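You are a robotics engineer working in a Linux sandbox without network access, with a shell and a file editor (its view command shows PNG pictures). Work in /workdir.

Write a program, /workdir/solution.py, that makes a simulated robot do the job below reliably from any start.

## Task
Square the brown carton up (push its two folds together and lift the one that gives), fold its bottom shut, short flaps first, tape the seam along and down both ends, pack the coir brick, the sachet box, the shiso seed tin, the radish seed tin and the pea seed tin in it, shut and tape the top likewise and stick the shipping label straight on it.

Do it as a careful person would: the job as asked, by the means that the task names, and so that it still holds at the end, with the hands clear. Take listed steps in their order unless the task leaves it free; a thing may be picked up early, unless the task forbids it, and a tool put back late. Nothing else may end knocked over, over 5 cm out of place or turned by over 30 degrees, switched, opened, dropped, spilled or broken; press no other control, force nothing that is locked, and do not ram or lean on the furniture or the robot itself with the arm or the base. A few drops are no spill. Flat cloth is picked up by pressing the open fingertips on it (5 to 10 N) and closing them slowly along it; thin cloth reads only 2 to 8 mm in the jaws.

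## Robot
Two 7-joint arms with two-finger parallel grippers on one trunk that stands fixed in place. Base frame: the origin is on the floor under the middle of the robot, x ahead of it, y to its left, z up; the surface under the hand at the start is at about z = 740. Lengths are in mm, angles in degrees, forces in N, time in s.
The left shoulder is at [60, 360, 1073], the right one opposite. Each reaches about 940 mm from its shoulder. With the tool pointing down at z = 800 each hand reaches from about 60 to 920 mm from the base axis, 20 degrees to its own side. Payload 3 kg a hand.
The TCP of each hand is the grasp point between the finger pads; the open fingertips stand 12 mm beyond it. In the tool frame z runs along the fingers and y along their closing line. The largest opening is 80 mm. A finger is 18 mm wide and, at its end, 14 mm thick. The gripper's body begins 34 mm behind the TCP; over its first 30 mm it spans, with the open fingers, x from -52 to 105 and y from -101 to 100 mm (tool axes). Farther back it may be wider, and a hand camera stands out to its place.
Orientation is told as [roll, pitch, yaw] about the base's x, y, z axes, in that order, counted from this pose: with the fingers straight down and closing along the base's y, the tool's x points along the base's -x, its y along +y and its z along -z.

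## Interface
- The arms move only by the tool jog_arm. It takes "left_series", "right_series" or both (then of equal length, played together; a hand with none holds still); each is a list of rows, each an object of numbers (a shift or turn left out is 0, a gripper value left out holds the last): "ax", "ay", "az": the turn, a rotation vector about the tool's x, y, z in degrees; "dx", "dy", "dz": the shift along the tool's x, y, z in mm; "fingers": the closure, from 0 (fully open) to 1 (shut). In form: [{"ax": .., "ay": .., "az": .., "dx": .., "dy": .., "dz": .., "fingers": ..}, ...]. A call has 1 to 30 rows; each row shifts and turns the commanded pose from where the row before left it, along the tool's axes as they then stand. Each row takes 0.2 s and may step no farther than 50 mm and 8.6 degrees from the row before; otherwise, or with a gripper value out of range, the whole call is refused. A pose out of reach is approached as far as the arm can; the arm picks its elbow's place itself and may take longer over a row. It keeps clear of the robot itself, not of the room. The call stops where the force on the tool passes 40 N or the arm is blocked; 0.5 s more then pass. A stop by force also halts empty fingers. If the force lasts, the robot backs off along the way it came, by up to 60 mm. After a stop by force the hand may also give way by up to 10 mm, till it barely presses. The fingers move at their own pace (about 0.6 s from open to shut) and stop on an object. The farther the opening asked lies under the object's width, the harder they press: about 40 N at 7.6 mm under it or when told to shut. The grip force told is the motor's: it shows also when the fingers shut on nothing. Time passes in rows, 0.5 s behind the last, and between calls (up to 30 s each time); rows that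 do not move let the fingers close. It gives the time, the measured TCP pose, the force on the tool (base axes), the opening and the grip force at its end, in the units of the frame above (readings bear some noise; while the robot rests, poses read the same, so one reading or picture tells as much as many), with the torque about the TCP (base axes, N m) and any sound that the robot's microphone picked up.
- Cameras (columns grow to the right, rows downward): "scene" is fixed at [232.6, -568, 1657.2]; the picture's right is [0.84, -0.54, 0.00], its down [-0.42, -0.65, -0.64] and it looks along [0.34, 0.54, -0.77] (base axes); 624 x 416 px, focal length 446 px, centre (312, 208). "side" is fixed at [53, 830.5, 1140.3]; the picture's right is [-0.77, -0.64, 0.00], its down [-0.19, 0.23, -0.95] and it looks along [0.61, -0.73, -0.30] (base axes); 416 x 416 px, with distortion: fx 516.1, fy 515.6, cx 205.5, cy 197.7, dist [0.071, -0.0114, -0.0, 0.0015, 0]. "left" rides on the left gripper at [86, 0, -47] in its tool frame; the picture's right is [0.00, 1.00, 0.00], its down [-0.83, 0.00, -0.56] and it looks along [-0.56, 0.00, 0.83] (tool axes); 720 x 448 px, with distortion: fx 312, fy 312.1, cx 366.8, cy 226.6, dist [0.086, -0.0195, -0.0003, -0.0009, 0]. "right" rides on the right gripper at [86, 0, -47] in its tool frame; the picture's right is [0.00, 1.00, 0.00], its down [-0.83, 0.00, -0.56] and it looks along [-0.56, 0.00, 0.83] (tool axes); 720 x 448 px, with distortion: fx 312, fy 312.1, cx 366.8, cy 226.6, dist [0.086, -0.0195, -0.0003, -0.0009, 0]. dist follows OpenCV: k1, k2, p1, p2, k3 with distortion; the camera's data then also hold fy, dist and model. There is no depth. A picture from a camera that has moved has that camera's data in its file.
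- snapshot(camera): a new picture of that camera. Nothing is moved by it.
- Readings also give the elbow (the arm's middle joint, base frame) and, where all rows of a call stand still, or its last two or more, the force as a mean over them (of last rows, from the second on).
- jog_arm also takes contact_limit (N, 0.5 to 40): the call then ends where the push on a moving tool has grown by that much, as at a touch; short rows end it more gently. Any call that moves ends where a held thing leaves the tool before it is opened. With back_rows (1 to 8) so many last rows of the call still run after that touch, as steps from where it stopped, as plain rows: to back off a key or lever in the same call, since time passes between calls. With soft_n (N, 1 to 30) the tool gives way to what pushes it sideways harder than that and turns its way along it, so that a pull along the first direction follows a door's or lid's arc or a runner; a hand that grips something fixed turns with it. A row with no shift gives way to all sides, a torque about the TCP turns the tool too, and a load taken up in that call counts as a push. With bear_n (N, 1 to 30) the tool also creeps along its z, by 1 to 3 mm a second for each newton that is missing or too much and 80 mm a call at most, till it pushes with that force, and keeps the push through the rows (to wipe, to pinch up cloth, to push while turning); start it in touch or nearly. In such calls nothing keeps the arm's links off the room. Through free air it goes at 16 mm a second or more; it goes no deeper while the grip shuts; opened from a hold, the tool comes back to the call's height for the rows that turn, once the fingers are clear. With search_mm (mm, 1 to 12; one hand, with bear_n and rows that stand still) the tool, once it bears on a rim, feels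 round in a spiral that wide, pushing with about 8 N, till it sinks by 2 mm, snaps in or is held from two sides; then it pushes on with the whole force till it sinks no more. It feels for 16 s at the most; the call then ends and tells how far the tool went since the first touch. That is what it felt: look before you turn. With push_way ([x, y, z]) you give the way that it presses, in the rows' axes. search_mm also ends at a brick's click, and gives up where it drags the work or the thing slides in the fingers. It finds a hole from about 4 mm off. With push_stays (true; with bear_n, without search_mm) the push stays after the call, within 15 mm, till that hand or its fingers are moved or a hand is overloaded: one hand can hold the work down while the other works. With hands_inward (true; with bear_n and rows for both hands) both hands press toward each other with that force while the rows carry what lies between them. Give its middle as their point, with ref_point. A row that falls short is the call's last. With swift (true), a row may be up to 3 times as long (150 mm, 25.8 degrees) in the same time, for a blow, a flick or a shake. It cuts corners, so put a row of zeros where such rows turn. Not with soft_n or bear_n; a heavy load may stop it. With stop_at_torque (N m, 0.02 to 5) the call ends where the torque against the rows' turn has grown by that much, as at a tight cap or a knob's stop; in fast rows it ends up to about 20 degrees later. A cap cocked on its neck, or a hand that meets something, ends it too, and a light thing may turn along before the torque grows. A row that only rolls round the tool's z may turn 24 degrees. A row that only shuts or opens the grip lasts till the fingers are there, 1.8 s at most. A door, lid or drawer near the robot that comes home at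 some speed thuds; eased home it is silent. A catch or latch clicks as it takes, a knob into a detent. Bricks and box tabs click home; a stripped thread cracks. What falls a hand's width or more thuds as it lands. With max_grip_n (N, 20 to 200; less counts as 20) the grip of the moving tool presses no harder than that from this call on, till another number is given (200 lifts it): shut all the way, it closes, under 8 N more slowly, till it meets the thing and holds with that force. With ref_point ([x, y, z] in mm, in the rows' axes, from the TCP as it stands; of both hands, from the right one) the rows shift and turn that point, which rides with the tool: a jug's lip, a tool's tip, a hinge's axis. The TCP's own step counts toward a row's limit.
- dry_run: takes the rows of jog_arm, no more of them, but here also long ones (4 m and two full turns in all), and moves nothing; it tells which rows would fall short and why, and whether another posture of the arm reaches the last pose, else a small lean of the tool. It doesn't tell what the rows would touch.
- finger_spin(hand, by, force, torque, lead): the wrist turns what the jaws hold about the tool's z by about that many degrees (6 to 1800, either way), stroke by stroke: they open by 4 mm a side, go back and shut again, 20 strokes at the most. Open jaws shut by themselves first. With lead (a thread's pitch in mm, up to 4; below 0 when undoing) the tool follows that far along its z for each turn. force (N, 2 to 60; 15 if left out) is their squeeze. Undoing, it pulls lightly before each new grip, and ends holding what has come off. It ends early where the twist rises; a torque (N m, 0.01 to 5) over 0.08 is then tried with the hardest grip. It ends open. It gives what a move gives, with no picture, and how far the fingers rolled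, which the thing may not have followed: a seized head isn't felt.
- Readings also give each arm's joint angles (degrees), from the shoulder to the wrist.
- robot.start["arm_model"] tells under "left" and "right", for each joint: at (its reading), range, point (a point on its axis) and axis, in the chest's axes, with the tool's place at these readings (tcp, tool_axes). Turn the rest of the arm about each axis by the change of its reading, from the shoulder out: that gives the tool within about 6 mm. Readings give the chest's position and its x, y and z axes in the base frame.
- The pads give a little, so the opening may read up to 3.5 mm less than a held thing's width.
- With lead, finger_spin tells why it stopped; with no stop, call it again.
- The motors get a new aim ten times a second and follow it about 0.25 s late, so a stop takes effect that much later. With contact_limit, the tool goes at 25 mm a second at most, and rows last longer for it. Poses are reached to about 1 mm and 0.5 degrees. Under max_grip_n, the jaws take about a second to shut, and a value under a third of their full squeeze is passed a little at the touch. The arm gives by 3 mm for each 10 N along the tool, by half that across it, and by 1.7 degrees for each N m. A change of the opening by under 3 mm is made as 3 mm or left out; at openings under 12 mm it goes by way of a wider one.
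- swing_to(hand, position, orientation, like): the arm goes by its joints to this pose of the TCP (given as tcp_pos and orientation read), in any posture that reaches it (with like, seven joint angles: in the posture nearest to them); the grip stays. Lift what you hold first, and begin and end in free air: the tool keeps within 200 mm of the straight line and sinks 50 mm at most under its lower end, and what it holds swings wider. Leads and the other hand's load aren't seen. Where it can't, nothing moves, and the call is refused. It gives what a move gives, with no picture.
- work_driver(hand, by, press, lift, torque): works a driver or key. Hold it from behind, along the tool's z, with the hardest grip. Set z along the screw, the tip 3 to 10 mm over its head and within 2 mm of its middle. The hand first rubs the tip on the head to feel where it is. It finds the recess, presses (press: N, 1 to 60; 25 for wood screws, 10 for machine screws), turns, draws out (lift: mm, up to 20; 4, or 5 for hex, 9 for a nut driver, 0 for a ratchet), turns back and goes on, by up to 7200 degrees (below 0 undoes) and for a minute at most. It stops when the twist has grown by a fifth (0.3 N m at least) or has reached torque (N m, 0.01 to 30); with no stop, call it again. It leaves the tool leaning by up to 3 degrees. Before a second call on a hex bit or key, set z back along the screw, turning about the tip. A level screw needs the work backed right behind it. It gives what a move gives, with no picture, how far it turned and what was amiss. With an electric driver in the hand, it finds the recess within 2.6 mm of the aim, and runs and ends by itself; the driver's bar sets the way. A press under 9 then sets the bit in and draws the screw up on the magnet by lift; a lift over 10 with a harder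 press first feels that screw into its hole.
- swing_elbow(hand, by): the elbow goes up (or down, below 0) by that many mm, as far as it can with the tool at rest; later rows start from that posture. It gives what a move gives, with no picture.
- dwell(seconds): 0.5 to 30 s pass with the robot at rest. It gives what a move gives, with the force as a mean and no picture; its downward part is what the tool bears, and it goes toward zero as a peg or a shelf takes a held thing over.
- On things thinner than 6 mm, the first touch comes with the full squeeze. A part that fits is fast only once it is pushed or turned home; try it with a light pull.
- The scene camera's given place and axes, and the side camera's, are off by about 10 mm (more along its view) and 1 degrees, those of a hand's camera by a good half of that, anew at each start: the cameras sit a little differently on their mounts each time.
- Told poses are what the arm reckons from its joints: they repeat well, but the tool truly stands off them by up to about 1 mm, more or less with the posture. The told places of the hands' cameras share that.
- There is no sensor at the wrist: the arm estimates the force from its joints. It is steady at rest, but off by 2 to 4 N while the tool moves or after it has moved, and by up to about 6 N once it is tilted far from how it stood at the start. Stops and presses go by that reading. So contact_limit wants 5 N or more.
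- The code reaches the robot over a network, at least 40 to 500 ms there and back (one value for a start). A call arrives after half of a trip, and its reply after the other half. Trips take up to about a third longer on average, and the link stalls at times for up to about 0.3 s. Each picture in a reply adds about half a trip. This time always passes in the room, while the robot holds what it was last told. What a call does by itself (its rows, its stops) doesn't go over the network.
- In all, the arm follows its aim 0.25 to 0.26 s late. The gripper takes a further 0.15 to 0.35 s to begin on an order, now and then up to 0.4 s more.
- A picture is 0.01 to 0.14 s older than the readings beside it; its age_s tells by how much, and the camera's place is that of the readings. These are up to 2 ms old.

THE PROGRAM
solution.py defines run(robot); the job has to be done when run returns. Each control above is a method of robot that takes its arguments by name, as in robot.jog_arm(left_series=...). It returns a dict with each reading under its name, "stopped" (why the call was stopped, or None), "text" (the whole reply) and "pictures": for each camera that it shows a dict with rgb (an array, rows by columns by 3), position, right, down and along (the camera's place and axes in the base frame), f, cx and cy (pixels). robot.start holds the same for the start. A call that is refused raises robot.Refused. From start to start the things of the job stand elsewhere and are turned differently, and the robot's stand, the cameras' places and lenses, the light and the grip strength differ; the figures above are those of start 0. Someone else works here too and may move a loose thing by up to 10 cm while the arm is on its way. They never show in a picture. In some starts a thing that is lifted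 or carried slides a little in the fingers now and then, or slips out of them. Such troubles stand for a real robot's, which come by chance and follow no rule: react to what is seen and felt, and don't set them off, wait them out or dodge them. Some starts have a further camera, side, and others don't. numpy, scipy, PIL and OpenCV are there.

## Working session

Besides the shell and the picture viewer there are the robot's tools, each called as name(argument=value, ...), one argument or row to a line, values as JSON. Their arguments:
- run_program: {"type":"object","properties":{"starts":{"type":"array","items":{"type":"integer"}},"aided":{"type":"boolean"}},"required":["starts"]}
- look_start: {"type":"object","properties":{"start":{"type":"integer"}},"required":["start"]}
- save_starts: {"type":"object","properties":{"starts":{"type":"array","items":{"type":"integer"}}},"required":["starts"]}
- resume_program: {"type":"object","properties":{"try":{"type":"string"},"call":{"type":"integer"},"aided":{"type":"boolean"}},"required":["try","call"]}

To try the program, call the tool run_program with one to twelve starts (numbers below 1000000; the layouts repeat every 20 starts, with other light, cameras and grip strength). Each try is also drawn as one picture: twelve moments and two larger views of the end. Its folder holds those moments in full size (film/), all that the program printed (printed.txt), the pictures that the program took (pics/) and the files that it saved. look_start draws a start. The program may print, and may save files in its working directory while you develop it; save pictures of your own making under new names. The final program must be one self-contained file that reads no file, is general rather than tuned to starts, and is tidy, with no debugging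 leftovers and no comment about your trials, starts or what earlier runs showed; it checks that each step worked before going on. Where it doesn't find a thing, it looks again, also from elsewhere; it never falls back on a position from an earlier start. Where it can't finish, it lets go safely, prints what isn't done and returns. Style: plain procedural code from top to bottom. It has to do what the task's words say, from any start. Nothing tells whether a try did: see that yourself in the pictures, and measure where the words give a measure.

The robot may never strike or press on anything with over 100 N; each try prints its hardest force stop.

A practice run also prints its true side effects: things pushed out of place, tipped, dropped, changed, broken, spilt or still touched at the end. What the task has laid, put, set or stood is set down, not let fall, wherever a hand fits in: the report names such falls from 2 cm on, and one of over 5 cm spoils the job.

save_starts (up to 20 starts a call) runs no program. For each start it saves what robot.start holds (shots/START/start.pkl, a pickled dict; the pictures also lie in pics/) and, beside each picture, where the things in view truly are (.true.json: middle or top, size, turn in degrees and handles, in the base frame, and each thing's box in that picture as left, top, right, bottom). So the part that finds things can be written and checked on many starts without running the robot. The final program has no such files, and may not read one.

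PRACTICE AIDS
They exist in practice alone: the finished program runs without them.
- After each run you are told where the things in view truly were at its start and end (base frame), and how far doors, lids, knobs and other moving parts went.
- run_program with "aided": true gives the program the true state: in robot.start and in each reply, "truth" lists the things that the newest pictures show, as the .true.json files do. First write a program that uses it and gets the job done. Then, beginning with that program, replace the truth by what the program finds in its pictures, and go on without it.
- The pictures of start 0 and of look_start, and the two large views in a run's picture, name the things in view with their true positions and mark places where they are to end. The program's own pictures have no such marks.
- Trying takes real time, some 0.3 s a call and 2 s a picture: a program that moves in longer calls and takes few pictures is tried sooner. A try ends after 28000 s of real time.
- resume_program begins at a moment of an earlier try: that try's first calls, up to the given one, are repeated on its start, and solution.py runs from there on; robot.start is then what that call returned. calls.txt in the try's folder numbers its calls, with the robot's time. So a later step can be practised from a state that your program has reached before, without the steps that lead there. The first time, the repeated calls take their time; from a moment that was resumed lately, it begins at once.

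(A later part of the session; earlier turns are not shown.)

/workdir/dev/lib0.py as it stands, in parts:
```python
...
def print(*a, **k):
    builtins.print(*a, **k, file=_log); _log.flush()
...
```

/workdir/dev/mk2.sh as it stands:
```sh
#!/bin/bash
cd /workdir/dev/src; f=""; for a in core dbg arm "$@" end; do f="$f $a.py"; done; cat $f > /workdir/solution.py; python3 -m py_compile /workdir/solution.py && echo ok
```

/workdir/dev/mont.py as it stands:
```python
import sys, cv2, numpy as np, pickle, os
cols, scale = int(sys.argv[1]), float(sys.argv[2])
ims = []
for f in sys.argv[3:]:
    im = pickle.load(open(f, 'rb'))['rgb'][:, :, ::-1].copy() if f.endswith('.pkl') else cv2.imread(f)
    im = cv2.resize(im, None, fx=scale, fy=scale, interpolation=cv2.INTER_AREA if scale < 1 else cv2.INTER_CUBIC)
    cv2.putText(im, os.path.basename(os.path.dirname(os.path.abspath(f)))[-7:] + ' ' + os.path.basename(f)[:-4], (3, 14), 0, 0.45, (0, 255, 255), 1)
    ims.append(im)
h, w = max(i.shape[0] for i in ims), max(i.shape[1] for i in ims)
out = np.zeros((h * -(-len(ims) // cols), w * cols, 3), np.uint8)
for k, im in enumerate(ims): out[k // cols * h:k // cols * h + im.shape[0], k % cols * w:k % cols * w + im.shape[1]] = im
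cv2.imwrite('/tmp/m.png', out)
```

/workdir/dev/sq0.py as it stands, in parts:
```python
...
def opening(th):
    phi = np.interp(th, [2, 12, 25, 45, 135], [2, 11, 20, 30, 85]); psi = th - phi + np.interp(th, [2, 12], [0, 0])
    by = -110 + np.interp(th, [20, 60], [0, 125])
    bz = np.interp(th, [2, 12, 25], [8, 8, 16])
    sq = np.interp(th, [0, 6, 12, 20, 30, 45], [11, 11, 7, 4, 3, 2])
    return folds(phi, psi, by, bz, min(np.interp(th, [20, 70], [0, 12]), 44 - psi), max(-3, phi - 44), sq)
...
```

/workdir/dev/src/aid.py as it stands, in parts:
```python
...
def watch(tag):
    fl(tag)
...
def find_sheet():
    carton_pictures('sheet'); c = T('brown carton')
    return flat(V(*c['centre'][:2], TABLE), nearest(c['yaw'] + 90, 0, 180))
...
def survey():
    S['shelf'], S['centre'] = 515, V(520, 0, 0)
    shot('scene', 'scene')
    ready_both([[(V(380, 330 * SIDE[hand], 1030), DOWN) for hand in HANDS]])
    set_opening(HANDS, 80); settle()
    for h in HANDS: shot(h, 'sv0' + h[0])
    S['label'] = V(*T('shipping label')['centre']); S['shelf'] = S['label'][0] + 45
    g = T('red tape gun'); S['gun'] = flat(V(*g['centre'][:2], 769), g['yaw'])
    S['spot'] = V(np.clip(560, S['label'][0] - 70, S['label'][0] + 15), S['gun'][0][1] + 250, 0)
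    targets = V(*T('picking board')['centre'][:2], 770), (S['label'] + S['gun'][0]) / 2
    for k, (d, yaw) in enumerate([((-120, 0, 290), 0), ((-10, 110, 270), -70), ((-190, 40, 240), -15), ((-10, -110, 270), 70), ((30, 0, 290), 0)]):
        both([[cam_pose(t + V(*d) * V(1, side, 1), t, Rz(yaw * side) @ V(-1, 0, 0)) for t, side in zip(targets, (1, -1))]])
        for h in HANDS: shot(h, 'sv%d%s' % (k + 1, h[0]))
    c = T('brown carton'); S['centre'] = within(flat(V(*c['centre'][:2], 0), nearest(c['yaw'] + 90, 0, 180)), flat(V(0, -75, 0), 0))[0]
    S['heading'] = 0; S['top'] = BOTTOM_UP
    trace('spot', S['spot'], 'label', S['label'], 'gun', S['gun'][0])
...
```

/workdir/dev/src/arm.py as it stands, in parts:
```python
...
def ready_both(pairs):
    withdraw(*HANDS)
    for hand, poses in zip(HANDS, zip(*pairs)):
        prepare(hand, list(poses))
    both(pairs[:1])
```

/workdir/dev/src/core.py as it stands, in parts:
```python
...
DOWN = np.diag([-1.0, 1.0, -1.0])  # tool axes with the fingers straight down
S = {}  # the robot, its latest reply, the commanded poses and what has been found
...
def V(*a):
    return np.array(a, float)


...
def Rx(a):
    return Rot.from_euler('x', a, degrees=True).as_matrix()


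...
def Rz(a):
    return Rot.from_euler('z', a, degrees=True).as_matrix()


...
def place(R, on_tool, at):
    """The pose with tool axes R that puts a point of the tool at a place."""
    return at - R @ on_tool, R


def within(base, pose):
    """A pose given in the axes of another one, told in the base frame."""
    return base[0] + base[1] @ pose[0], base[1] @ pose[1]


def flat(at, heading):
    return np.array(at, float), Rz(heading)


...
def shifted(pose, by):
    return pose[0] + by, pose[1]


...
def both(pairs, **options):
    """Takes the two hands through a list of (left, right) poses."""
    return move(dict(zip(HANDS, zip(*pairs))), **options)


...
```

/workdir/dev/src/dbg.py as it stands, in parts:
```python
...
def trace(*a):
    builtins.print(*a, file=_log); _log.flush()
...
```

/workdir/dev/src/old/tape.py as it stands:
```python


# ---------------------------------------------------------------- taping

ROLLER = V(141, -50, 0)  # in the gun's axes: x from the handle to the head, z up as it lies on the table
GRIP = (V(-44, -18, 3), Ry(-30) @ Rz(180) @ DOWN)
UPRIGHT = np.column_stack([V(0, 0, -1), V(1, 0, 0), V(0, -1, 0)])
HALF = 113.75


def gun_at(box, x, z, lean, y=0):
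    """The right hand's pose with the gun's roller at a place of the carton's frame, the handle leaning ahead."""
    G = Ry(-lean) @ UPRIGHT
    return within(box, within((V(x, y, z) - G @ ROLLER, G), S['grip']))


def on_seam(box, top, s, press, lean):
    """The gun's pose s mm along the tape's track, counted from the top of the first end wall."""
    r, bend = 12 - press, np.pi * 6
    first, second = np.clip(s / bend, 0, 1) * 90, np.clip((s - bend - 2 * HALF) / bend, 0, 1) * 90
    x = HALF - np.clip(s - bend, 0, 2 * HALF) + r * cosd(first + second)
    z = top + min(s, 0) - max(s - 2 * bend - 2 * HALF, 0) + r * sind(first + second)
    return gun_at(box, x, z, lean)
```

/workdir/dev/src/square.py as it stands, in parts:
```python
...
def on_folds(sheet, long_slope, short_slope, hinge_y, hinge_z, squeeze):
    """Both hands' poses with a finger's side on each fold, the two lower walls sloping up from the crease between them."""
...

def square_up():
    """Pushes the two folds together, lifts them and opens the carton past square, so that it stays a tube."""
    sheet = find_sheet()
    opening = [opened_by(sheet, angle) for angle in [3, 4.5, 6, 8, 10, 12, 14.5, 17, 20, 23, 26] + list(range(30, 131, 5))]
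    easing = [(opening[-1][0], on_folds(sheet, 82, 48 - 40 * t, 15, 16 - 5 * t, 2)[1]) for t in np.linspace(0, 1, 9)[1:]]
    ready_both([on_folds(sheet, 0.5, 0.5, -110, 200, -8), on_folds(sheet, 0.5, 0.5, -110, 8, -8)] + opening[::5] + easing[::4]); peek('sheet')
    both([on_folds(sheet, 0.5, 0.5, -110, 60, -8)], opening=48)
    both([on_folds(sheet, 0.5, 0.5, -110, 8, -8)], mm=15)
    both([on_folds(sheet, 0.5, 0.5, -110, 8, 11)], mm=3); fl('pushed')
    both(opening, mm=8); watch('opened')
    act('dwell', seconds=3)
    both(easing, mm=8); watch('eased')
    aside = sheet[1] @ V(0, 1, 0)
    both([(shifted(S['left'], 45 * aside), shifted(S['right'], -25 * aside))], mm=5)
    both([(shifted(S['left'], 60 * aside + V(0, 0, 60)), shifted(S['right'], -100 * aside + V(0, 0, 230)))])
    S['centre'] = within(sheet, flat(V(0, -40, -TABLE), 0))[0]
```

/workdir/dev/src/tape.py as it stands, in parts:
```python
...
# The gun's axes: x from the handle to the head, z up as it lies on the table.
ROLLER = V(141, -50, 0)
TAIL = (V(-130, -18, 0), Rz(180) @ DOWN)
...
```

View /tmp/m.png

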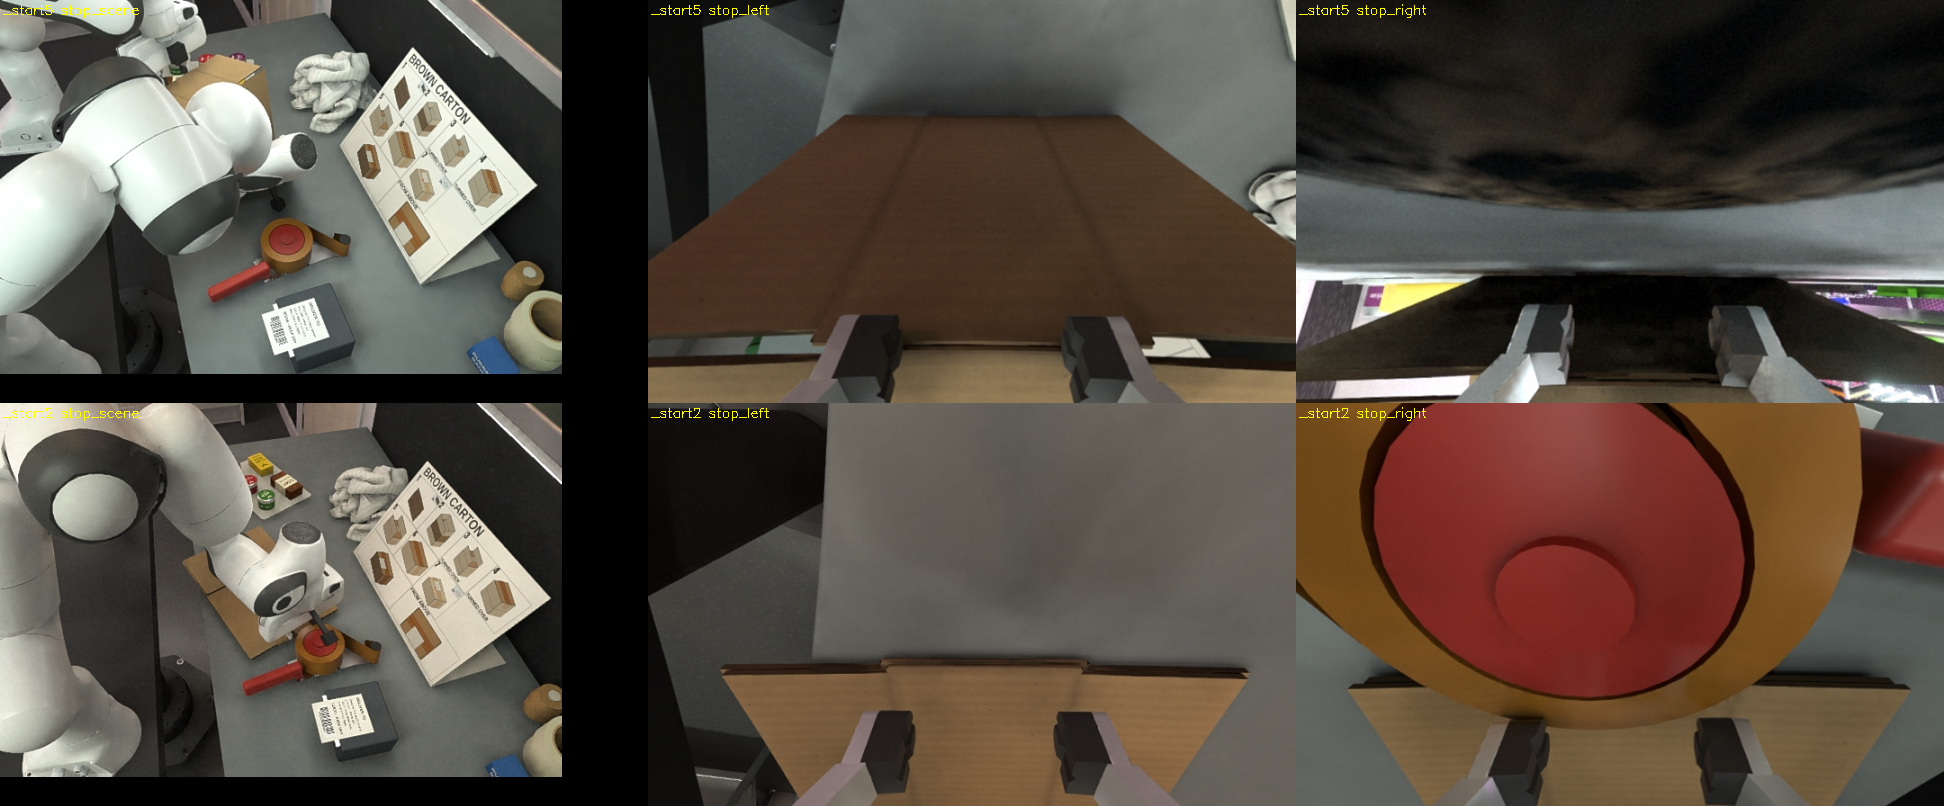

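```bash
cd /workdir/dev; cat sq0.py | head -70; grep -l "eased" /workdir/runs/*/log.txt /workdir/runs/*/printed.txt 2>/dev/null | tail -5
```

```text
def frames():
    global C, o, W
    c = T('brown carton')
    C = Rz(c['yaw'] + 90); o = V(c['centre'][0], c['centre'][1], 740)
    W = lambda x, y, z: o + C @ V(x, y, z)
def folds(phi, psi, by, bz, tl, tr_, sq):
    e = 3 * sind((phi + psi) / 2) - 1
    A = W(0, by + 220 * cosd(phi) + e - sq, bz + 220 * sind(phi))
    D = W(0, by - 150 * cosd(psi) - e + sq, bz + 150 * sind(psi))
    return place(C @ Rx(tl) @ Rz(-90) @ R0, V(-9, 0, 5), A), place(C @ Rx(tr_) @ Rz(90) @ R0, V(-9, 0, 5), D)
def opening(th):
    phi = np.interp(th, [2, 12, 25, 45, 135], [2, 11, 20, 30, 85]); psi = th - phi + np.interp(th, [2, 12], [0, 0])
    by = -110 + np.interp(th, [20, 60], [0, 125])
    bz = np.interp(th, [2, 12, 25], [8, 8, 16])
    sq = np.interp(th, [0, 6, 12, 20, 30, 45], [11, 11, 7, 4, 3, 2])
    return folds(phi, psi, by, bz, min(np.interp(th, [20, 70], [0, 12]), 44 - psi), max(-3, phi - 44), sq)
def both(poses, **kw):
    return move(left=[p[0] for p in poses], right=[p[1] for p in poses], **kw)
/workdir/runs/070_start16/log.txt
/workdir/runs/073_start16/log.txt
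/workdir/runs/081_start16/log.txt
/workdir/runs/082_start16/log.txt
/workdir/runs/089_start5/log.txt
```

```bash
cd /workdir/dev; grep -l "square\|opening(" e*.py | tr '\n' ' '; grep -h "^opened\|^eased\|^let go\|^free\|^pushed #.. " /workdir/runs/070_start16/log.txt /workdir/runs/073_start16/log.txt | cut -c1-200; ls -t /workdir/runs/*/solution.py | xargs grep -l "def opening(th)" | head -3; f=$(ls -t /workdir/runs/*/solution.py | xargs grep -l "def opening(th)" | head -1); grep -n -A28 "def opening(th)" $f | cut -c1-220; cat k18.py | head -50
```

```text
e15.py pushed #13 t=17 c=[560.0, 105.0, 742.0] yaw -90.0 tilt 0 [178.0]  | FL[ 0.2 24.2  4.7] FR[ -1.9 -25.6   5.5]
opened #18 t=32 c=[560.0, 136.0, 850.0] yaw -90.0 tilt 83 [45.0]  | FL[0.  5.1 5.5] FR[-0.9 -3.3 -0.7]
eased #22 t=42 c=[560.0, 135.0, 852.0] yaw -90.0 tilt 83 [84.3]  | FL[0.1 3.9 8. ] FR[-1.5 -1.8  7.8]
let go #25 t=45 c=[560.0, 146.0, 850.0] yaw -90.0 tilt 77 [103.1]  | FL[ 0.6 -0.9  0. ] FR[-2.6  4.2  7.7]
free #28 t=49 c=[560.0, 146.0, 850.0] yaw -90.0 tilt 77 [103.1]  | FL[ 1.3 -0.6 -0.2] FR[-1.   0.3  0.9]
pushed #59 t=102 c=[559.0, 76.0, 866.0] yaw -179.0 tilt 90 [90.1] baB=-89 frB=-88 | FL[ 2.  -2.3  5.1] FR[-1.4  2.3  3.2]
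pushed #74 t=130 c=[559.0, 76.0, 866.0] yaw -179.0 tilt 90 [90.2] baB=-57 leB=151 riB=148 | FL[-3.7 -1.8  5.6] FR[5.5 1.7 6.4]
pushed #89 t=158 c=[564.0, 77.0, 866.0] yaw -179.0 tilt 90 [92.3] baB=87 frB=84 leB=90 riB=90 | FL[ 0.5 -3.3  8.7] FR[0.3 4.4 9.6]
/workdir/runs/020_start16/solution.py
155:def opening(th):
156-    phi = np.interp(th, [2, 12, 25, 45, 135], [2, 11, 20, 30, 85]); psi = th - phi + np.interp(th, [2, 12], [0, 0])
157-    by = -110 + np.interp(th, [20, 60], [0, 125])
158-    bz = np.interp(th, [2, 12, 25], [8, 8, 16])
159-    sq = np.interp(th, [0, 6, 12, 20, 30, 45], [11, 11, 7, 4, 3, 2])
160-    return folds(phi, psi, by, bz, min(np.interp(th, [20, 70], [0, 12]), 44 - psi), max(-3, phi - 44), sq)
161-def both(poses, **kw):
162-    return move(left=[p[0] for p in poses], right=[p[1] for p in poses], **kw)
163-def run(robot):
164-    init(robot); frames()
165-    both([folds(0.5, 0.5, -110, 150, 0, -3, -8)], lf=0.4, rf=0.4)
166-    both([folds(0.5, 0.5, -110, 8, 0, -3, -8)], mm=25)
167-    snap('scene')
168-    both([folds(0.5, 0.5, -110, 8, 0, -3, 11)], mm=3); tr('pushed')
169-    last = 2
170-    for th in (6, 12, 20, 30, 45, 60, 75, 90, 105, 120, 135):
171-        a = np.linspace(last, th, 4)[1:]; last = th
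172-        both([opening(t) for t in a], mm=8); tr('th %d' % th)
173-        if th in (90, 135): snap('side', 'side%d' % th); snap('scene')
174-    report()
175-    for phi, psi, bz in ((84, 40, 14), (82, 30, 12), (80, 20, 9), (78, 10, 6)):
176-        both([folds(phi, psi, 15, bz, min(15, 44 - psi), phi - 45, 0)], mm=6); tr('back %d' % (phi + psi))
177-    snap('side', 'side2'); snap('scene')
178-    shift(left=C @ V(0, 30, 10), mm=5); tr('left away')
179-    shift(left=C @ V(0, 60, 60), right=C @ V(0, -10, 10)); shift(right=C @ V(0, -100, 150)); tr('free')
180-    move(right=cam_pose(W(-280, -260, 200), W(0, -60, 100), x=[0, 0, 1])); snap('right', 'r0'); tr(); parts()
exec(open('off2.py').read())
np.set_printoptions(precision=1)
def boxpts(lo, hi, step=7):
    g = [np.linspace(a, b, max(int((b - a) / step) + 1, 2)) for a, b in zip(lo, hi)]
    P = np.stack(np.meshgrid(*g, indexing='ij'), -1).reshape(-1, 3)
    return P[((P == lo) | (P == hi)).any(1)]
HAND = np.vstack([boxpts((-20, -102, -105), (20, 102, -34)), boxpts((-52, -16, -82), (-20, 16, -45)), boxpts((73, -19, -84), (111, 19, -46)), boxpts((20, -6, -90), (73, 6, -62)),
                  [(44 * cosd(a), 44 * sind(a), z) for a in range(0, 360, 20) for z in (-110, -140)]])
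def fingers(w):
    return np.vstack([[(x, s * (w / 2 + t * (14 + (12 - z) * 0.22)), z) for x in (-9, 0, 9) for t in (0, 1) for z in (12, 0, -12, -24, -34)] for s in (1, -1)])
def seg(u, z, a, b):
    d = np.subtract(b, a); t = np.clip(((u - a[0]) * d[0] + (z - a[1]) * d[1]) / (d @ d), 0, 1)
    return np.hypot(u - a[0] - t * d[0], z - a[1] - t * d[1]) - 1.75
def clear(P, long_, short_, goods):
    x, y, z = abs(P[:, 0]), abs(P[:, 1]), P[:, 2]; out = []
    for u, v, h, zt, ang, half in ((y, x, 77, 845, long_, 114), (x, y, 112, 841, short_, 78)):
        d = np.minimum(seg(u, z, (h, 740), (h, zt)), seg(u, z, (h, zt), (h + 75 * sind(ang), zt + 75 * cosd(ang))))
        under = (u > h) & (u < h + 75 * sind(ang)) & (z < zt + (u - h) / np.tan(np.radians(max(ang, 1)))) | ((u > h) & (z < zt))
        d = np.where(under, -d, d)
        out.append(np.where(v > half, np.hypot(np.maximum(d, 0), v - half), d).min())
    for g in goods:
        if len(g) == 3: dh = np.hypot(P[:, 0] - g[0], P[:, 1] - g[1]) - 27
        else: dh = np.maximum(abs(P[:, 0] - g[0]) - g[3], abs(P[:, 1] - g[1]) - g[4])
        out.append(np.maximum(dh, z - g[2]).min())
    return np.array(out)

def pose(at, h, alpha, lam, cam, fall, bite=14, along=0):
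    T = Ry(-np.sign(at[0]) * alpha)
    R = T @ Rz(-90 * cam) @ Ry(lam) @ DOWN
    c = V(*at, 745.8 + h / 2 + fall)
    return c + T @ V(0, cam * along, h / 2 - bite) - R @ V(0, 0, 12), R

for name, xs, y, h, w, cam, goods in (('coir', (31, 35), -21, 34, 52, -1, []), ('sachet', (-36, -40, -44), -29, 30, 48, -1, [(35, -21, 783, 26, 50)]), ('tin', (-24, -27), 45, 40, 54, 1, [(35, -21, 783, 26, 50), (-42, -29, 779, 24, 42.5)])):
    for fall in (13, 17):
        res = []
        for x in xs:
          for alpha in (13, 16, 19, 22):
            for lam in (12, 16, 20, 25):
              for along in ((-10, 0, 10) if name != 'tin' else (0,)):
                p, R = pose((x, y), h, alpha, lam, cam, fall, 11, along=along)
                k = clear(np.vstack([HAND, fingers(w + 7)]) @ R.T + p, 75, 73, goods)
                res.append((k.min().round(1), x, alpha, lam, along, k, p))
        print(name, fall); [print('   ', *r) for r in sorted(res, key=lambda r: -r[0])[:4]]
```

```bash
cd /workdir/dev; cat > k20.py <<'EOF'
exec(open('off2.py').read())
d = pickle.load(open('truth_all.pkl','rb'))
d = {k: (t if isinstance(t, dict) else {x['name']: x for x in t}) for k, t in d.items()}
d[16]['red tape gun'] = dict(centre=(600,-251,769), yaw=11); d[10]['picking board'] = dict(centre=(609,489,743), yaw=100)
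for k in range(20):
    t = d[k]; c = t.get('brown carton')
    if not c: continue
    sh = flat(V(*c['centre'][:2], 0), c['yaw'] + 90); out = '%2d ' % k
    g = t.get('red tape gun')
    if g:
        r = sh[1].T @ (V(*g['centre'][:2], 0) + Rz(g['yaw']) @ V(36, 9.5, 0) - sh[0]); out += 'roll lateral %4.0f gap %4.0f ' % (r[0], -260 - r[1] - 53)
    else: out += ' ' * 27
    b = t.get('picking board')
    if b:
        P = np.array([V(*b['centre'][:2], 0) + Rz(b['yaw']) @ V(x, y, 0) for x in np.linspace(-95, 95, 20) for y in np.linspace(-140, 140, 29)])
        P2 = np.array([V(*b['centre'][:2], 0) + Rz(b['yaw']) @ V(y, x, 0) for x in np.linspace(-95, 95, 20) for y in np.linspace(-140, 140, 29)])
        for Q in (P, P2):
            Q = (Q - sh[0]) @ sh[1]
            out += ' | board gap fingers %4.0f sheet %4.0f' % (Q[abs(Q[:, 0]) < 45, 1].min(initial=999) - 110, Q[abs(Q[:, 0]) < 128, 1].min() - 110)
    print(out, b and b.get('size'))
EOF
python3 k20.py
```

```text
 0                             | board gap fingers   36 sheet   36 | board gap fingers   47 sheet   47 [190.0, 280.0, 6.0]
 1                             | board gap fingers   96 sheet   94 | board gap fingers   57 sheet   57 [190.0, 280.0, 6.0]Traceback (most recent call last):
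  File "/workdir/dev/k20.py", line 19, in <module>
    out += ' | board gap fingers %4.0f sheet %4.0f' % (Q[abs(Q[:, 0]) < 45, 1].min(initial=999) - 110, Q[abs(Q[:, 0]) < 128, 1].min() - 110)
                                                                                                       ~~~~~~~~~~~~~~~~~~~~~~~~~~~~^^
    return umr_minimum(a, axis, None, out, keepdims, initial, where)
ValueError: zero-size array to reduction operation minimum which has no identity
```

```bash
cd /workdir/dev; sed -i 's/128, 1\].min()/128, 1].min(initial=999)/' k20.py; python3 k20.py | cut -c1-110
```

```text
 0                             | board gap fingers   36 sheet   36 | board gap fingers   47 sheet   47 [190.0,
 1                             | board gap fingers   96 sheet   94 | board gap fingers   57 sheet   57 [190.0,
 2 roll lateral   11 gap   14  | board gap fingers  889 sheet  889 | board gap fingers  889 sheet   56 [190.0,
 3                             None
 4                             None
 5 roll lateral  -82 gap   30  | board gap fingers  889 sheet   77 | board gap fingers  889 sheet   13 [190.0,
 6                             | board gap fingers   38 sheet   38 | board gap fingers   83 sheet   81 [190.0,
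 7                             | board gap fingers  134 sheet  108 | board gap fingers   87 sheet   66 [190.0,
 8                             | board gap fingers   99 sheet   99 | board gap fingers   54 sheet   54 [190.0,
 9                             None
10 roll lateral  -66 gap   23  | board gap fingers   81 sheet   78 | board gap fingers   36 sheet   34 None
11 roll lateral   89 gap   39  | board gap fingers   36 sheet   29 | board gap fingers   -8 sheet   -8 [190.0,
12                             | board gap fingers  120 sheet   37 | board gap fingers  184 sheet   93 [190.0,
13                             | board gap fingers   42 sheet   42 | board gap fingers   49 sheet   49 [190.0,
14                             | board gap fingers  889 sheet   12 | board gap fingers   54 sheet   54 [190.0,
15                             | board gap fingers   61 sheet   61 | board gap fingers   95 sheet   95 [190.0,
16 roll lateral   74 gap   27  | board gap fingers   38 sheet   23 | board gap fingers   27 sheet   27 [190.0,
18 roll lateral  -37 gap   20  None
19                             | board gap fingers  117 sheet   33 | board gap fingers   54 sheet   39 [190.0,
```

```bash
cd /workdir/dev/src; python3 - <<'EOF'
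s = open('square.py').read()
s = s.replace('''def square_up():''', '''def drag_sheet(sheet, by):
    """Slides the flat carton to its left under the fingertips of both hands."""
    def on_top(y, up):
        return [within(sheet, place(Rx(5 * side) @ Rz(-90 * side) @ DOWN, V(0, 0, 12), V(0, y - 75 + 105 * side, up))) for side in (1, -1)]
    ready_both([on_top(0, 200), on_top(0, 5), on_top(by, 5)])
    both([on_top(0, 22)], opening=48)
    both([on_top(0, 5.5)], mm=2); watch('on sheet')
    both([on_top(by, 5.5)], mm=4); watch('dragged')
    both([on_top(by, 30), on_top(by, 200)], mm=25)


def square_up():''')
s = s.replace('''    sheet = find_sheet()
''', '''    sheet = find_sheet()
    gap = -260 - 53 - (sheet[1].T @ (within(S['gun'], flat(ROLL, 0))[0] - sheet[0]))[1]; trace('gap', gap)
    if gap < 30:
        drag_sheet(sheet, 35 - gap)
        sheet = find_sheet()
''')
s = s.replace("easing = [(opening[-1][0], on_folds(sheet, 82, 48 - 40 * t, 15, 16 - 5 * t, 2)[1]) for t in np.linspace(0, 1, 9)[1:]]", "easing = [on_folds(sheet, 82 - 11 * t, 48 - 38 * t, 15, 16 - 8 * t, 2) for t in np.linspace(0, 1, 9)[1:]]")
s = s.replace("mm=5)\n    both([(shifted(S['left'], 60", "mm=5); watch('let go')\n    both([(shifted(S['left'], 60")
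open('square.py', 'w').write(s)
s = open('tape.py').read()
s = s.replace("ROLLER = V(141, -50, 0)", "ROLL, ROLLER = V(36, 9.5, 0), V(141, -50, 0)")
open('tape.py', 'w').write(s)
s = open('aid.py').read()
s = s.replace("    for k, (d, yaw) in", "    targets = [np.minimum(t, V(580, 450, 999)) for t in targets]\n    for k, (d, yaw) in")
open('aid.py', 'w').write(s)
EOF
../mk2.sh square carry flaps tape pack label aid t9
```

```text
ok
```

run_program(
  starts=[5,10,2],
  aided=true,
)

```text
start 5: the program ran to its end; ended at 98 s after 71 calls; force stops 0; side effects: none; picture: runs/090_start5/film.png
truly, at the start (base frame, mm): brown carton middle [425.0, 116.0, 742.0], turned -59.0 degrees; coir brick middle [422.0, 396.0, 763.0], turned 77.0 degrees; brown carton inside top [387.0, 93.0, 818.0], turned -59.0 degrees; sachet box middle [557.0, 359.0, 761.0], turned 70.0 degrees; shiso seed tin middle [604.0, 443.0, 766.0], turned 66.0 degrees; radish seed tin middle [515.0, 468.0, 766.0], turned 76.0 degrees; pea seed tin middle [426.0, 493.0, 766.0], turned 86.0 degrees; shipping label middle [483.0, -409.0, 815.0], turned -90.0 degrees; brown carton back top flap middle [579.0, 34.0, 751.0], turned to 0.0 degrees (shut 90.0, open 0.0); brown carton back wall middle [503.0, -12.0, 751.0], turned to 178.0 degrees (shut 90.0, open 0.0); brown carton right wall middle [521.0, -42.0, 744.0], turned to 2.0 degrees (shut 90.0, open 0.0); picking board middle [502.0, 422.0, 743.0], turned 74.0 degrees; brown carton back bottom flap middle [427.0, -58.0, 751.0], turned to 0.0 degrees (shut 90.0, open 0.0); brown carton right bottom flap middle [449.0, -86.0, 744.0], turned to -0.0 degrees (shut 90.0, open 0.0); brown carton front top flap middle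 [501.0, 162.0, 742.0], turned to 0.0 degrees (shut 90.0, open 0.0); red tape gun middle [498.0, -236.0, 769.0], turned 11.0 degrees
truly, at the end (base frame, mm): brown carton middle [397.0, 164.0, 846.0], turned -59.0 degrees; coir brick middle [422.0, 396.0, 763.0], turned 77.0 degrees; sachet box middle [557.0, 359.0, 761.0], turned 70.0 degrees; shiso seed tin middle [604.0, 443.0, 766.0], turned 66.0 degrees; radish seed tin middle [515.0, 468.0, 766.0], turned 76.0 degrees; pea seed tin middle [426.0, 493.0, 766.0], turned 86.0 degrees; shipping label middle [483.0, -409.0, 815.0], turned -90.0 degrees; brown carton left top flap middle [489.0, 175.0, 952.0], turned to 0.0 degrees (shut 90.0, open 0.0); brown carton left wall middle [416.0, 131.0, 952.0], turned to 69.4 degrees (shut 90.0, open 0.0); brown carton back bottom flap middle [400.0, -13.0, 847.0], turned to 0.0 degrees (shut 90.0, open 0.0); brown carton front top flap middle [473.0, 210.0, 846.0], turned to 0.1 degrees (shut 90.0, open 0.0); brown carton left bottom flap middle [344.0, 87.0, 952.0], turned to 0.0 degrees (shut 90.0, open 0.0); brown carton back wall middle [476.0, 33.0, 847.0], turned to 110.6 degrees (shut 90.0, open 0.0); brown carton front bottom flap middle [321.0, 118.0, 846.0], turned to 0.1 degrees (shut 90.0, open 0.0); red tape gun middle [498.0, -236.0, 769.0], turned 11.0 degrees; brown carton back top flap middle [552.0, 78.0, 847.0], turned to 0.0 degrees (shut 90.0, open 0.0)
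truly, parts that move: brown carton back top flap turns from 90 (shut) to 0 (open) degrees: 0 at the start, 0 to 0 on the way, 0 at the end; brown carton back wall turns from 90 (shut) to 0 (open) degrees: 178 at the start, 45 to 178 on the way, 110.6 at the end; brown carton right wall turns from 90 (shut) to 0 (open) degrees: 2 at the start, 2 to 135 on the way, 69.4 at the end; brown carton back bottom flap turns from 90 (shut) to 0 (open) degrees: 0 at the start, 0 to 0 on the way, 0 at the end; brown carton right bottom flap turns from 90 (shut) to 0 (open) degrees: -0 at the start, -0 to -0 on the way, 0 at the end; brown carton front top flap turns from 90 (shut) to 0 (open) degrees: 0 at the start, 0 to 0.1 on the way, 0.1 at the end; brown carton left top flap turns from 90 (shut) to 0 (open) degrees: 0 at the start, 0 to 0 on the way, 0 at the end; brown carton left wall turns from 90 (shut) to 0 (open) degrees: 2 at the start, 2 to 135 on the way, 69.4 at the end

start 10: the program ran to its end; ended at 106 s after 74 calls; force stops 1, the hardest at 43 N; side effects: none; picture: runs/090_start10/film.png
truly, at the start (base frame, mm): brown carton middle [648.0, 204.0, 742.0], turned -78.0 degrees; coir brick middle [548.0, 431.0, 763.0], turned 103.0 degrees; brown carton inside top [604.0, 195.0, 818.0], turned -78.0 degrees; sachet box middle [686.0, 456.0, 761.0], turned 96.0 degrees; shiso seed tin middle [691.0, 553.0, 766.0], turned 92.0 degrees; radish seed tin middle [600.0, 536.0, 766.0], turned 102.0 degrees; pea seed tin middle [510.0, 520.0, 766.0], turned 112.0 degrees; shipping label middle [700.0, -362.0, 815.0], turned -85.0 degrees; brown carton back bottom flap middle [592.0, 39.0, 751.0], turned to 0.0 degrees (shut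 90.0, open 0.0); brown carton right bottom flap middle [603.0, 6.0, 744.0], turned to -0.0 degrees (shut 90.0, open 0.0); brown carton front bottom flap middle [561.0, 186.0, 742.0], turned to 0.0 degrees (shut 90.0, open 0.0); brown carton back wall middle [679.0, 58.0, 751.0], turned to 178.0 degrees (shut 90.0, open 0.0); brown carton left bottom flap middle [557.0, 221.0, 748.0], turned to 0.0 degrees (shut 90.0, open 0.0); red tape gun middle [620.0, -154.0, 769.0], turned 10.0 degrees; brown carton left wall middle [640.0, 239.0, 748.0], turned to 2.0 degrees (shut 90.0, open 0.0); brown carton back top flap middle [766.0, 76.0, 751.0], turned to 0.0 degrees (shut 90.0, open 0.0)
truly, at the end (base frame, mm): brown carton middle [638.0, 265.0, 846.0], turned -81.0 degrees; coir brick middle [548.0, 431.0, 763.0], turned 103.0 degrees; shiso seed tin middle [691.0, 553.0, 766.0], turned 92.0 degrees; radish seed tin middle [600.0, 536.0, 766.0], turned 102.0 degrees; pea seed tin middle [510.0, 520.0, 766.0], turned 112.0 degrees; shipping label middle [700.0, -362.0, 815.0], turned -85.0 degrees; brown carton back wall middle [663.0, 114.0, 847.0], turned to 110.4 degrees (shut 90.0, open 0.0); brown carton left wall middle [644.0, 227.0, 952.0], turned to 69.6 degrees (shut 90.0, open 0.0); brown carton back top flap middle [751.0, 128.0, 847.0], turned to 0.0 degrees (shut 90.0, open 0.0); brown carton back bottom flap middle [575.0, 99.0, 847.0], turned to 0.0 degrees (shut 90.0, open 0.0); brown carton front bottom flap middle [550.0, 250.0, 846.0], turned to 0.1 degrees (shut 90.0, open 0.0); brown carton front top flap middle [726.0, 279.0, 846.0], turned to 0.1 degrees (shut 90.0, open 0.0); brown carton left bottom flap middle [560.0, 213.0, 952.0],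 turned to 0.0 degrees (shut 90.0, open 0.0); brown carton left top flap middle [728.0, 241.0, 952.0], turned to 0.0 degrees (shut 90.0, open 0.0); brown carton right bottom flap middle [573.0, 138.0, 742.0], turned to 0.1 degrees (shut 90.0, open 0.0); picking board middle [609.0, 489.0, 743.0], turned 100.0 degrees
truly, parts that move: brown carton back bottom flap turns from 90 (shut) to 0 (open) degrees: 0 at the start, 0 to 0 on the way, 0 at the end; brown carton right bottom flap turns from 90 (shut) to 0 (open) degrees: -0 at the start, -0 to 0.1 on the way, 0.1 at the end; brown carton front bottom flap turns from 90 (shut) to 0 (open) degrees: 0 at the start, 0 to 0.1 on the way, 0.1 at the end; brown carton back wall turns from 90 (shut) to 0 (open) degrees: 178 at the start, 45 to 178 on the way, 110.4 at the end; brown carton left bottom flap turns from 90 (shut) to 0 (open) degrees: 0 at the start, 0 to 0 on the way, 0 at the end; brown carton left wall turns from 90 (shut) to 0 (open) degrees: 2 at the start, 2 to 135 on the way, 69.6 at the end; brown carton back top flap turns from 90 (shut) to 0 (open) degrees: 0 at the start, 0 to 0 on the way, 0 at the end; brown carton left top flap turns from 90 (shut) to 0 (open) degrees: 0 at the start, 0 to 0 on the way, 0 at the end

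start 2: the program ran to its end; ended at 67 s after 57 calls; force stops 1, the hardest at 40 N; side effects: none; picture: runs/090_start2/film.png
truly, at the start (base frame, mm): brown carton middle [405.0, 29.0, 742.0], turned -69.0 degrees; coir brick middle [598.0, 318.0, 763.0], turned -153.0 degrees; brown carton inside top [363.0, 13.0, 818.0], turned -69.0 degrees; sachet box middle [541.0, 445.0, 761.0], turned -160.0 degrees; shiso seed tin middle [446.0, 427.0, 766.0], turned -164.0 degrees; radish seed tin middle [484.0, 343.0, 766.0], turned -154.0 degrees; pea seed tin middle [521.0, 259.0, 766.0], turned -144.0 degrees; shipping label middle [523.0, -452.0, 815.0], turned -92.0 degrees; brown carton back top flap middle [541.0, -79.0, 751.0], turned to 0.0 degrees (shut 90.0, open 0.0); brown carton back wall middle [458.0, -111.0, 751.0], turned to 178.0 degrees (shut 90.0, open 0.0); picking board middle [527.0, 363.0, 743.0], turned -156.0 degrees; red tape gun middle [500.0, -290.0, 769.0], turned 13.0 degrees; brown carton back bottom flap middle [375.0, -143.0, 751.0], turned to 0.0 degrees (shut 90.0, open 0.0); brown carton right bottom flap middle [391.0, -174.0, 744.0], turned to -0.0 degrees (shut 90.0, open 0.0); brown carton front top flap middle [488.0, 61.0, 742.0], turned to 0.0 degrees (shut 90.0, open 0.0); carton leaflet middle [829.0, -190.0, 873.0], turned -86.0 degrees
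truly, at the end (base frame, mm): brown carton middle [399.0, 49.0, 742.0], turned -69.0 degrees; coir brick middle [598.0, 318.0, 763.0], turned -153.0 degrees; sachet box middle [541.0, 445.0, 761.0], turned -160.0 degrees; shiso seed tin middle [446.0, 427.0, 766.0], turned -164.0 degrees; radish seed tin middle [484.0, 343.0, 766.0], turned -154.0 degrees; pea seed tin middle [521.0, 259.0, 766.0], turned -144.0 degrees; shipping label middle [523.0, -452.0, 815.0], turned -92.0 degrees; brown carton left wall middle [386.0, 82.0, 748.0], turned to 2.0 degrees (shut 90.0, open 0.0); red tape gun middle [500.0, -290.0, 769.0], turned 13.0 degrees; brown carton left bottom flap middle [307.0, 52.0, 748.0], turned to 0.0 degrees (shut 90.0, open 0.0); brown carton left top flap middle [466.0, 112.0, 748.0], turned to 0.0 degrees (shut 90.0, open 0.0); brown carton front bottom flap middle [316.0, 18.0, 742.0], turned to 0.1 degrees (shut 90.0, open 0.0); brown carton front top flap middle [482.0, 81.0, 742.0], turned to 0.1 degrees (shut 90.0, open 0.0); brown carton back bottom flap middle [369.0, -123.0, 751.0], turned to 0.0 degrees (shut 90.0, open 0.0); label feeder middle [556.0, -452.0, 777.0], turned -92.0 degrees; picking board middle [527.0, 363.0, 743.0], turned -156.0 degrees
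truly, parts that move: brown carton back top flap turns from 90 (shut) to 0 (open) degrees: 0 at the start, 0 to 0 on the way, 0 at the end; brown carton back wall turns from 90 (shut) to 0 (open) degrees: 178 at the start, 178 to 178 on the way, 178 at the end; brown carton back bottom flap turns from 90 (shut) to 0 (open) degrees: 0 at the start, 0 to 0 on the way, 0 at the end; brown carton right bottom flap turns from 90 (shut) to 0 (open) degrees: -0 at the start, -0 to -0 on the way, 0 at the end; brown carton front top flap turns from 90 (shut) to 0 (open) degrees: 0 at the start, 0 to 0.1 on the way, 0.1 at the end; brown carton left top flap turns from 90 (shut) to 0 (open) degrees: 0 at the start, 0 to 0 on the way, 0 at the end; brown carton left wall turns from 90 (shut) to 0 (open) degrees: 2 at the start, 2 to 2 on the way, 2 at the end; brown carton right wall turns from 90 (shut) to 0 (open) degrees: 2 at the start, 2 to 2 on the way, 2 at the end
```

```bash
cd /workdir/runs; for r in 5 10 2; do echo == $r; grep -v "swung\|^ready\|  best\|  plan" 090_start$r/log.txt | cut -c1-200 | grep -v "^    \(~\|\^\)" | tail -22; done
```

```text
== 5
dragged #36 t=42 c=[425.0, 118.0, 742.0] yaw -59.0 tilt 0 [178.0]  | FL[ 1.2 -1.3 14. ] FR[  0.1 -10.5  18.6]
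sheet #43 t=49 c=[424.0, 119.0, 742.0] yaw -59.0 tilt 0 [2.0]  | FL[ 0.5  0.3 -1.1] FR[ 0.3 -0.2 -1.1]
pushed #52 t=60 c=[425.0, 119.0, 742.0] yaw -59.0 tilt 0 [178.0]  | FL[-12.8  23.4   1.2] FR[ 13.3 -23.4   0.7]
opened #55 t=75 c=[408.0, 146.0, 850.0] yaw -59.0 tilt 83 [45.0]  | FL[-3.2  5.   8. ] FR[ 2.5 -3.  -5.3]
eased #57 t=82 c=[397.0, 165.0, 846.0] yaw -59.0 tilt 71 [96.1]  | FL[-4.9  7.1 22.8] FR[ 1.8 -0.8 -0.1]
let go #58 t=85 c=[397.0, 164.0, 846.0] yaw -59.0 tilt 69 [110.6]  | FL[-1.  -0.2  0.7] FR[-0.2  0.8  0.7]
MARK squared 59 t=87
tube #66 t=93 c=[397.0, 164.0, 846.0] yaw -59.0 tilt 69 [110.6]  | FL[-0.6 -0.1  0.6] FR[ 0.8  0.1 -0.8]
   #67 t=98 ['left hand out of reach, approached as far as the arm can: row 18 (row 18: joint 4 at its end (1 is at the shoulder); short by 4.0 mm and 7.0 degrees)']
  File "solution.py", line 411, in prepare
    go(hand, poses[0])
  File "solution.py", line 161, in go
    return move({hand: poses}, **options)
  File "solution.py", line 154, in move
    raise Trouble(reply['stopped'] or 'a hand fell short of its aim')
<run_path>.Trouble: a hand fell short of its aim

TROUBLE a hand fell short of its aim
 qL [-76. -33.  36. 174.  83. 113. -66.] qR [-19. -29.  45. 146.  24.  58. -81.]
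 #67 t=98 c=[397.0, 164.0, 846.0] yaw -59.0 tilt 69 [110.6]  | FL[-1.4  0.  -1.4] FR[ 0.   1.1 -1.5]
left [ 348.8  333.9 1029.5] [-87.4, -4.9, 26.3]
right [ 423.8 -165.  1030. ] [0.0, -0.1, 89.9]
== 10
sheet #43 t=50 c=[646.0, 215.0, 742.0] yaw -78.0 tilt 0 [2.0]  | FL[-0.4  0.4 -0.9] FR[-0.6  2.1  0.4]
pushed #51 t=61 c=[648.0, 215.0, 742.0] yaw -78.0 tilt 0 [178.0]  | FL[-4.9 21.5  1.2] FR[  3.4 -18.4   2. ]
opened #54 t=76 c=[640.0, 246.0, 851.0] yaw -78.0 tilt 83 [45.0]  | FL[0.2 4.7 5.1] FR[-0.8 -2.2 -1.6]
eased #56 t=83 c=[636.0, 267.0, 846.0] yaw -78.0 tilt 71 [95.8]  | FL[-4.4  5.1 16.6] FR[-1.3 -2.3  1.9]
let go #57 t=86 c=[635.0, 267.0, 846.0] yaw -78.0 tilt 70 [110.0]  | FL[ 0.9 -0.1  0.8] FR[-1.   1.1  0.5]
MARK squared 58 t=89
tube #64 t=94 c=[635.0, 267.0, 846.0] yaw -78.0 tilt 70 [110.0]  | FL[ 0.  -1.5  0.1] FR[-1.2  0.7  0.2]
   #70 t=105 ['stops so far: 1, the hardest at 43 N', 'stopped in row 4 (left hand): the force on the tool passed its limit at 43 N (the readings are from after the stop); the commanded pose is now th
           ^^^^^^^^^^^^^^^^^^^^^^^^^^^^^^^^^^^^^^^^^^^^^^^^^^^^^^^^^^^^^^^^^^^^^^^^^^^^^^^^^^^^^^^^^^
  File "solution.py", line 513, in carry
    both(before[1:], opening=64)
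  File "solution.py", line 166, in both
    return move(dict(zip(HANDS, zip(*pairs))), **options)
  File "solution.py", line 154, in move
    raise Trouble(reply['stopped'] or 'a hand fell short of its aim')
<run_path>.Trouble: stopped in row 4 (left hand): the force on the tool passed its limit at 43 N (the readings are from after the stop); the commanded pose is now the measured one

TROUBLE stopped in row 4 (left hand): the force on the tool passed its limit at 43 N (the readings are from after the stop); the commanded pose is now the measured one
 qL [-33.  37.  18. 116.  80.  86. -61.] qR [ -8.  66.  42.  80.  63.  62. -42.]
 #70 t=105 c=[638.0, 265.0, 846.0] yaw -81.0 tilt 69 [110.5]  | FL[ 1.8 -4.   0.8] FR[-1.4 -0.2  0.3]
left [630.4 313.6 915.7] [-92.2, -1.0, 11.9]
right [675.2  75.7 899.7] [90.0, -0.3, 12.1]
== 2
spot [538. -40.   0.] label [ 523. -452.  815.] gun [ 500. -290.  769.]
MARK surveyed 24 t=24
sheet #30 t=33 c=[405.0, 29.0, 742.0] yaw -69.0 tilt 0 [2.0]  | FL[-1.2  1.2  1.6] FR[ 1.9 -0.4 -1.3]
gap 14.45979624092837
on sheet #35 t=42 c=[405.0, 29.0, 742.0] yaw -69.0 tilt 0 [178.0]  | FL[-2.7  5.  13.7] FR[-6.  -5.5 22.3]
dragged #36 t=44 c=[400.0, 46.0, 742.0] yaw -69.0 tilt 0 [178.0]  | FL[ 1.4  0.  11.5] FR[  4.1 -12.5  20.3]
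sheet #43 t=52 c=[398.0, 48.0, 742.0] yaw -69.0 tilt 0 [2.0]  | FL[-1.3  2.2 -0.9] FR[ 1.5 -0.2 -1. ]
pushed #52 t=65 c=[399.0, 48.0, 742.0] yaw -69.0 tilt 0 [178.0]  | FL[-11.4  27.4   3. ] FR[  9.7 -28.3   0.9]
   #53 t=66 ['stops so far: 1, the hardest at 40 N', 'stopped in row 4 (right hand): the force on the tool passed its limit at 40 N (the readings are from after the stop); the commanded pose is now th
  File "solution.py", line 472, in square_up
    both(opening, mm=8); watch('opened')
  File "solution.py", line 166, in both
    return move(dict(zip(HANDS, zip(*pairs))), **options)
  File "solution.py", line 154, in move
    raise Trouble(reply['stopped'] or 'a hand fell short of its aim')
<run_path>.Trouble: stopped in row 4 (right hand): the force on the tool passed its limit at 40 N (the readings are from after the stop); the commanded pose is now the measured one

TROUBLE stopped in row 4 (right hand): the force on the tool passed its limit at 40 N (the readings are from after the stop); the commanded pose is now the measured one
 qL [-59. -56. 114. 151.  90.  49. -92.] qR [ 18.  26.   0. 141. -17.  13. -76.]
 #53 t=66 c=[399.0, 49.0, 742.0] yaw -69.0 tilt 0 [178.0]  | FL[0.7 1.3 0.7] FR[-1.6 -1.7  0.3]
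left [356.6 157.6 762.5] [-0.1, 1.2, -69.3]
right [ 493.6 -202.4  753.4] [0.0, 3.6, 110.7]
```

```bash
cd /workdir/runs; grep -A12 "^tube" 090_start10/log.txt | cut -c1-160 | head -14; python3 ../dev/mont.py 4 0.7 090_start10/stop_{scene,side,left,right}.pkl 090_start10/tube*.pkl 090_start10/sheet0[23]*.pkl
```

```text
tube #64 t=94 c=[635.0, 267.0, 846.0] yaw -78.0 tilt 70 [110.0]  | FL[ 0.  -1.5  0.1] FR[-1.2  0.7  0.2]
ready left direct 20/tb
ready right direct 20/tb
   #70 t=105 ['stops so far: 1, the hardest at 43 N', 'stopped in row 4 (left hand): the force on the tool passed its limit at 43 N (the readings are from after
           ^^^^^^^^^^^^^^^^^^^^^^^^^^^^^^^^^^^^^^^^^^^^^^^^^^^^^^^^^^^^^^^^^^^^^^^^^^^^^^^^^^^^^^^^^^
  File "solution.py", line 513, in carry
    both(before[1:], opening=64)
    ~~~~^^^^^^^^^^^^^^^^^^^^^^^^
  File "solution.py", line 166, in both
    return move(dict(zip(HANDS, zip(*pairs))), **options)
  File "solution.py", line 154, in move
    raise Trouble(reply['stopped'] or 'a hand fell short of its aim')
<run_path>.Trouble: stopped in row 4 (left hand): the force on the tool passed its limit at 43 N (the readings are from after the stop); the commanded pose is n
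```

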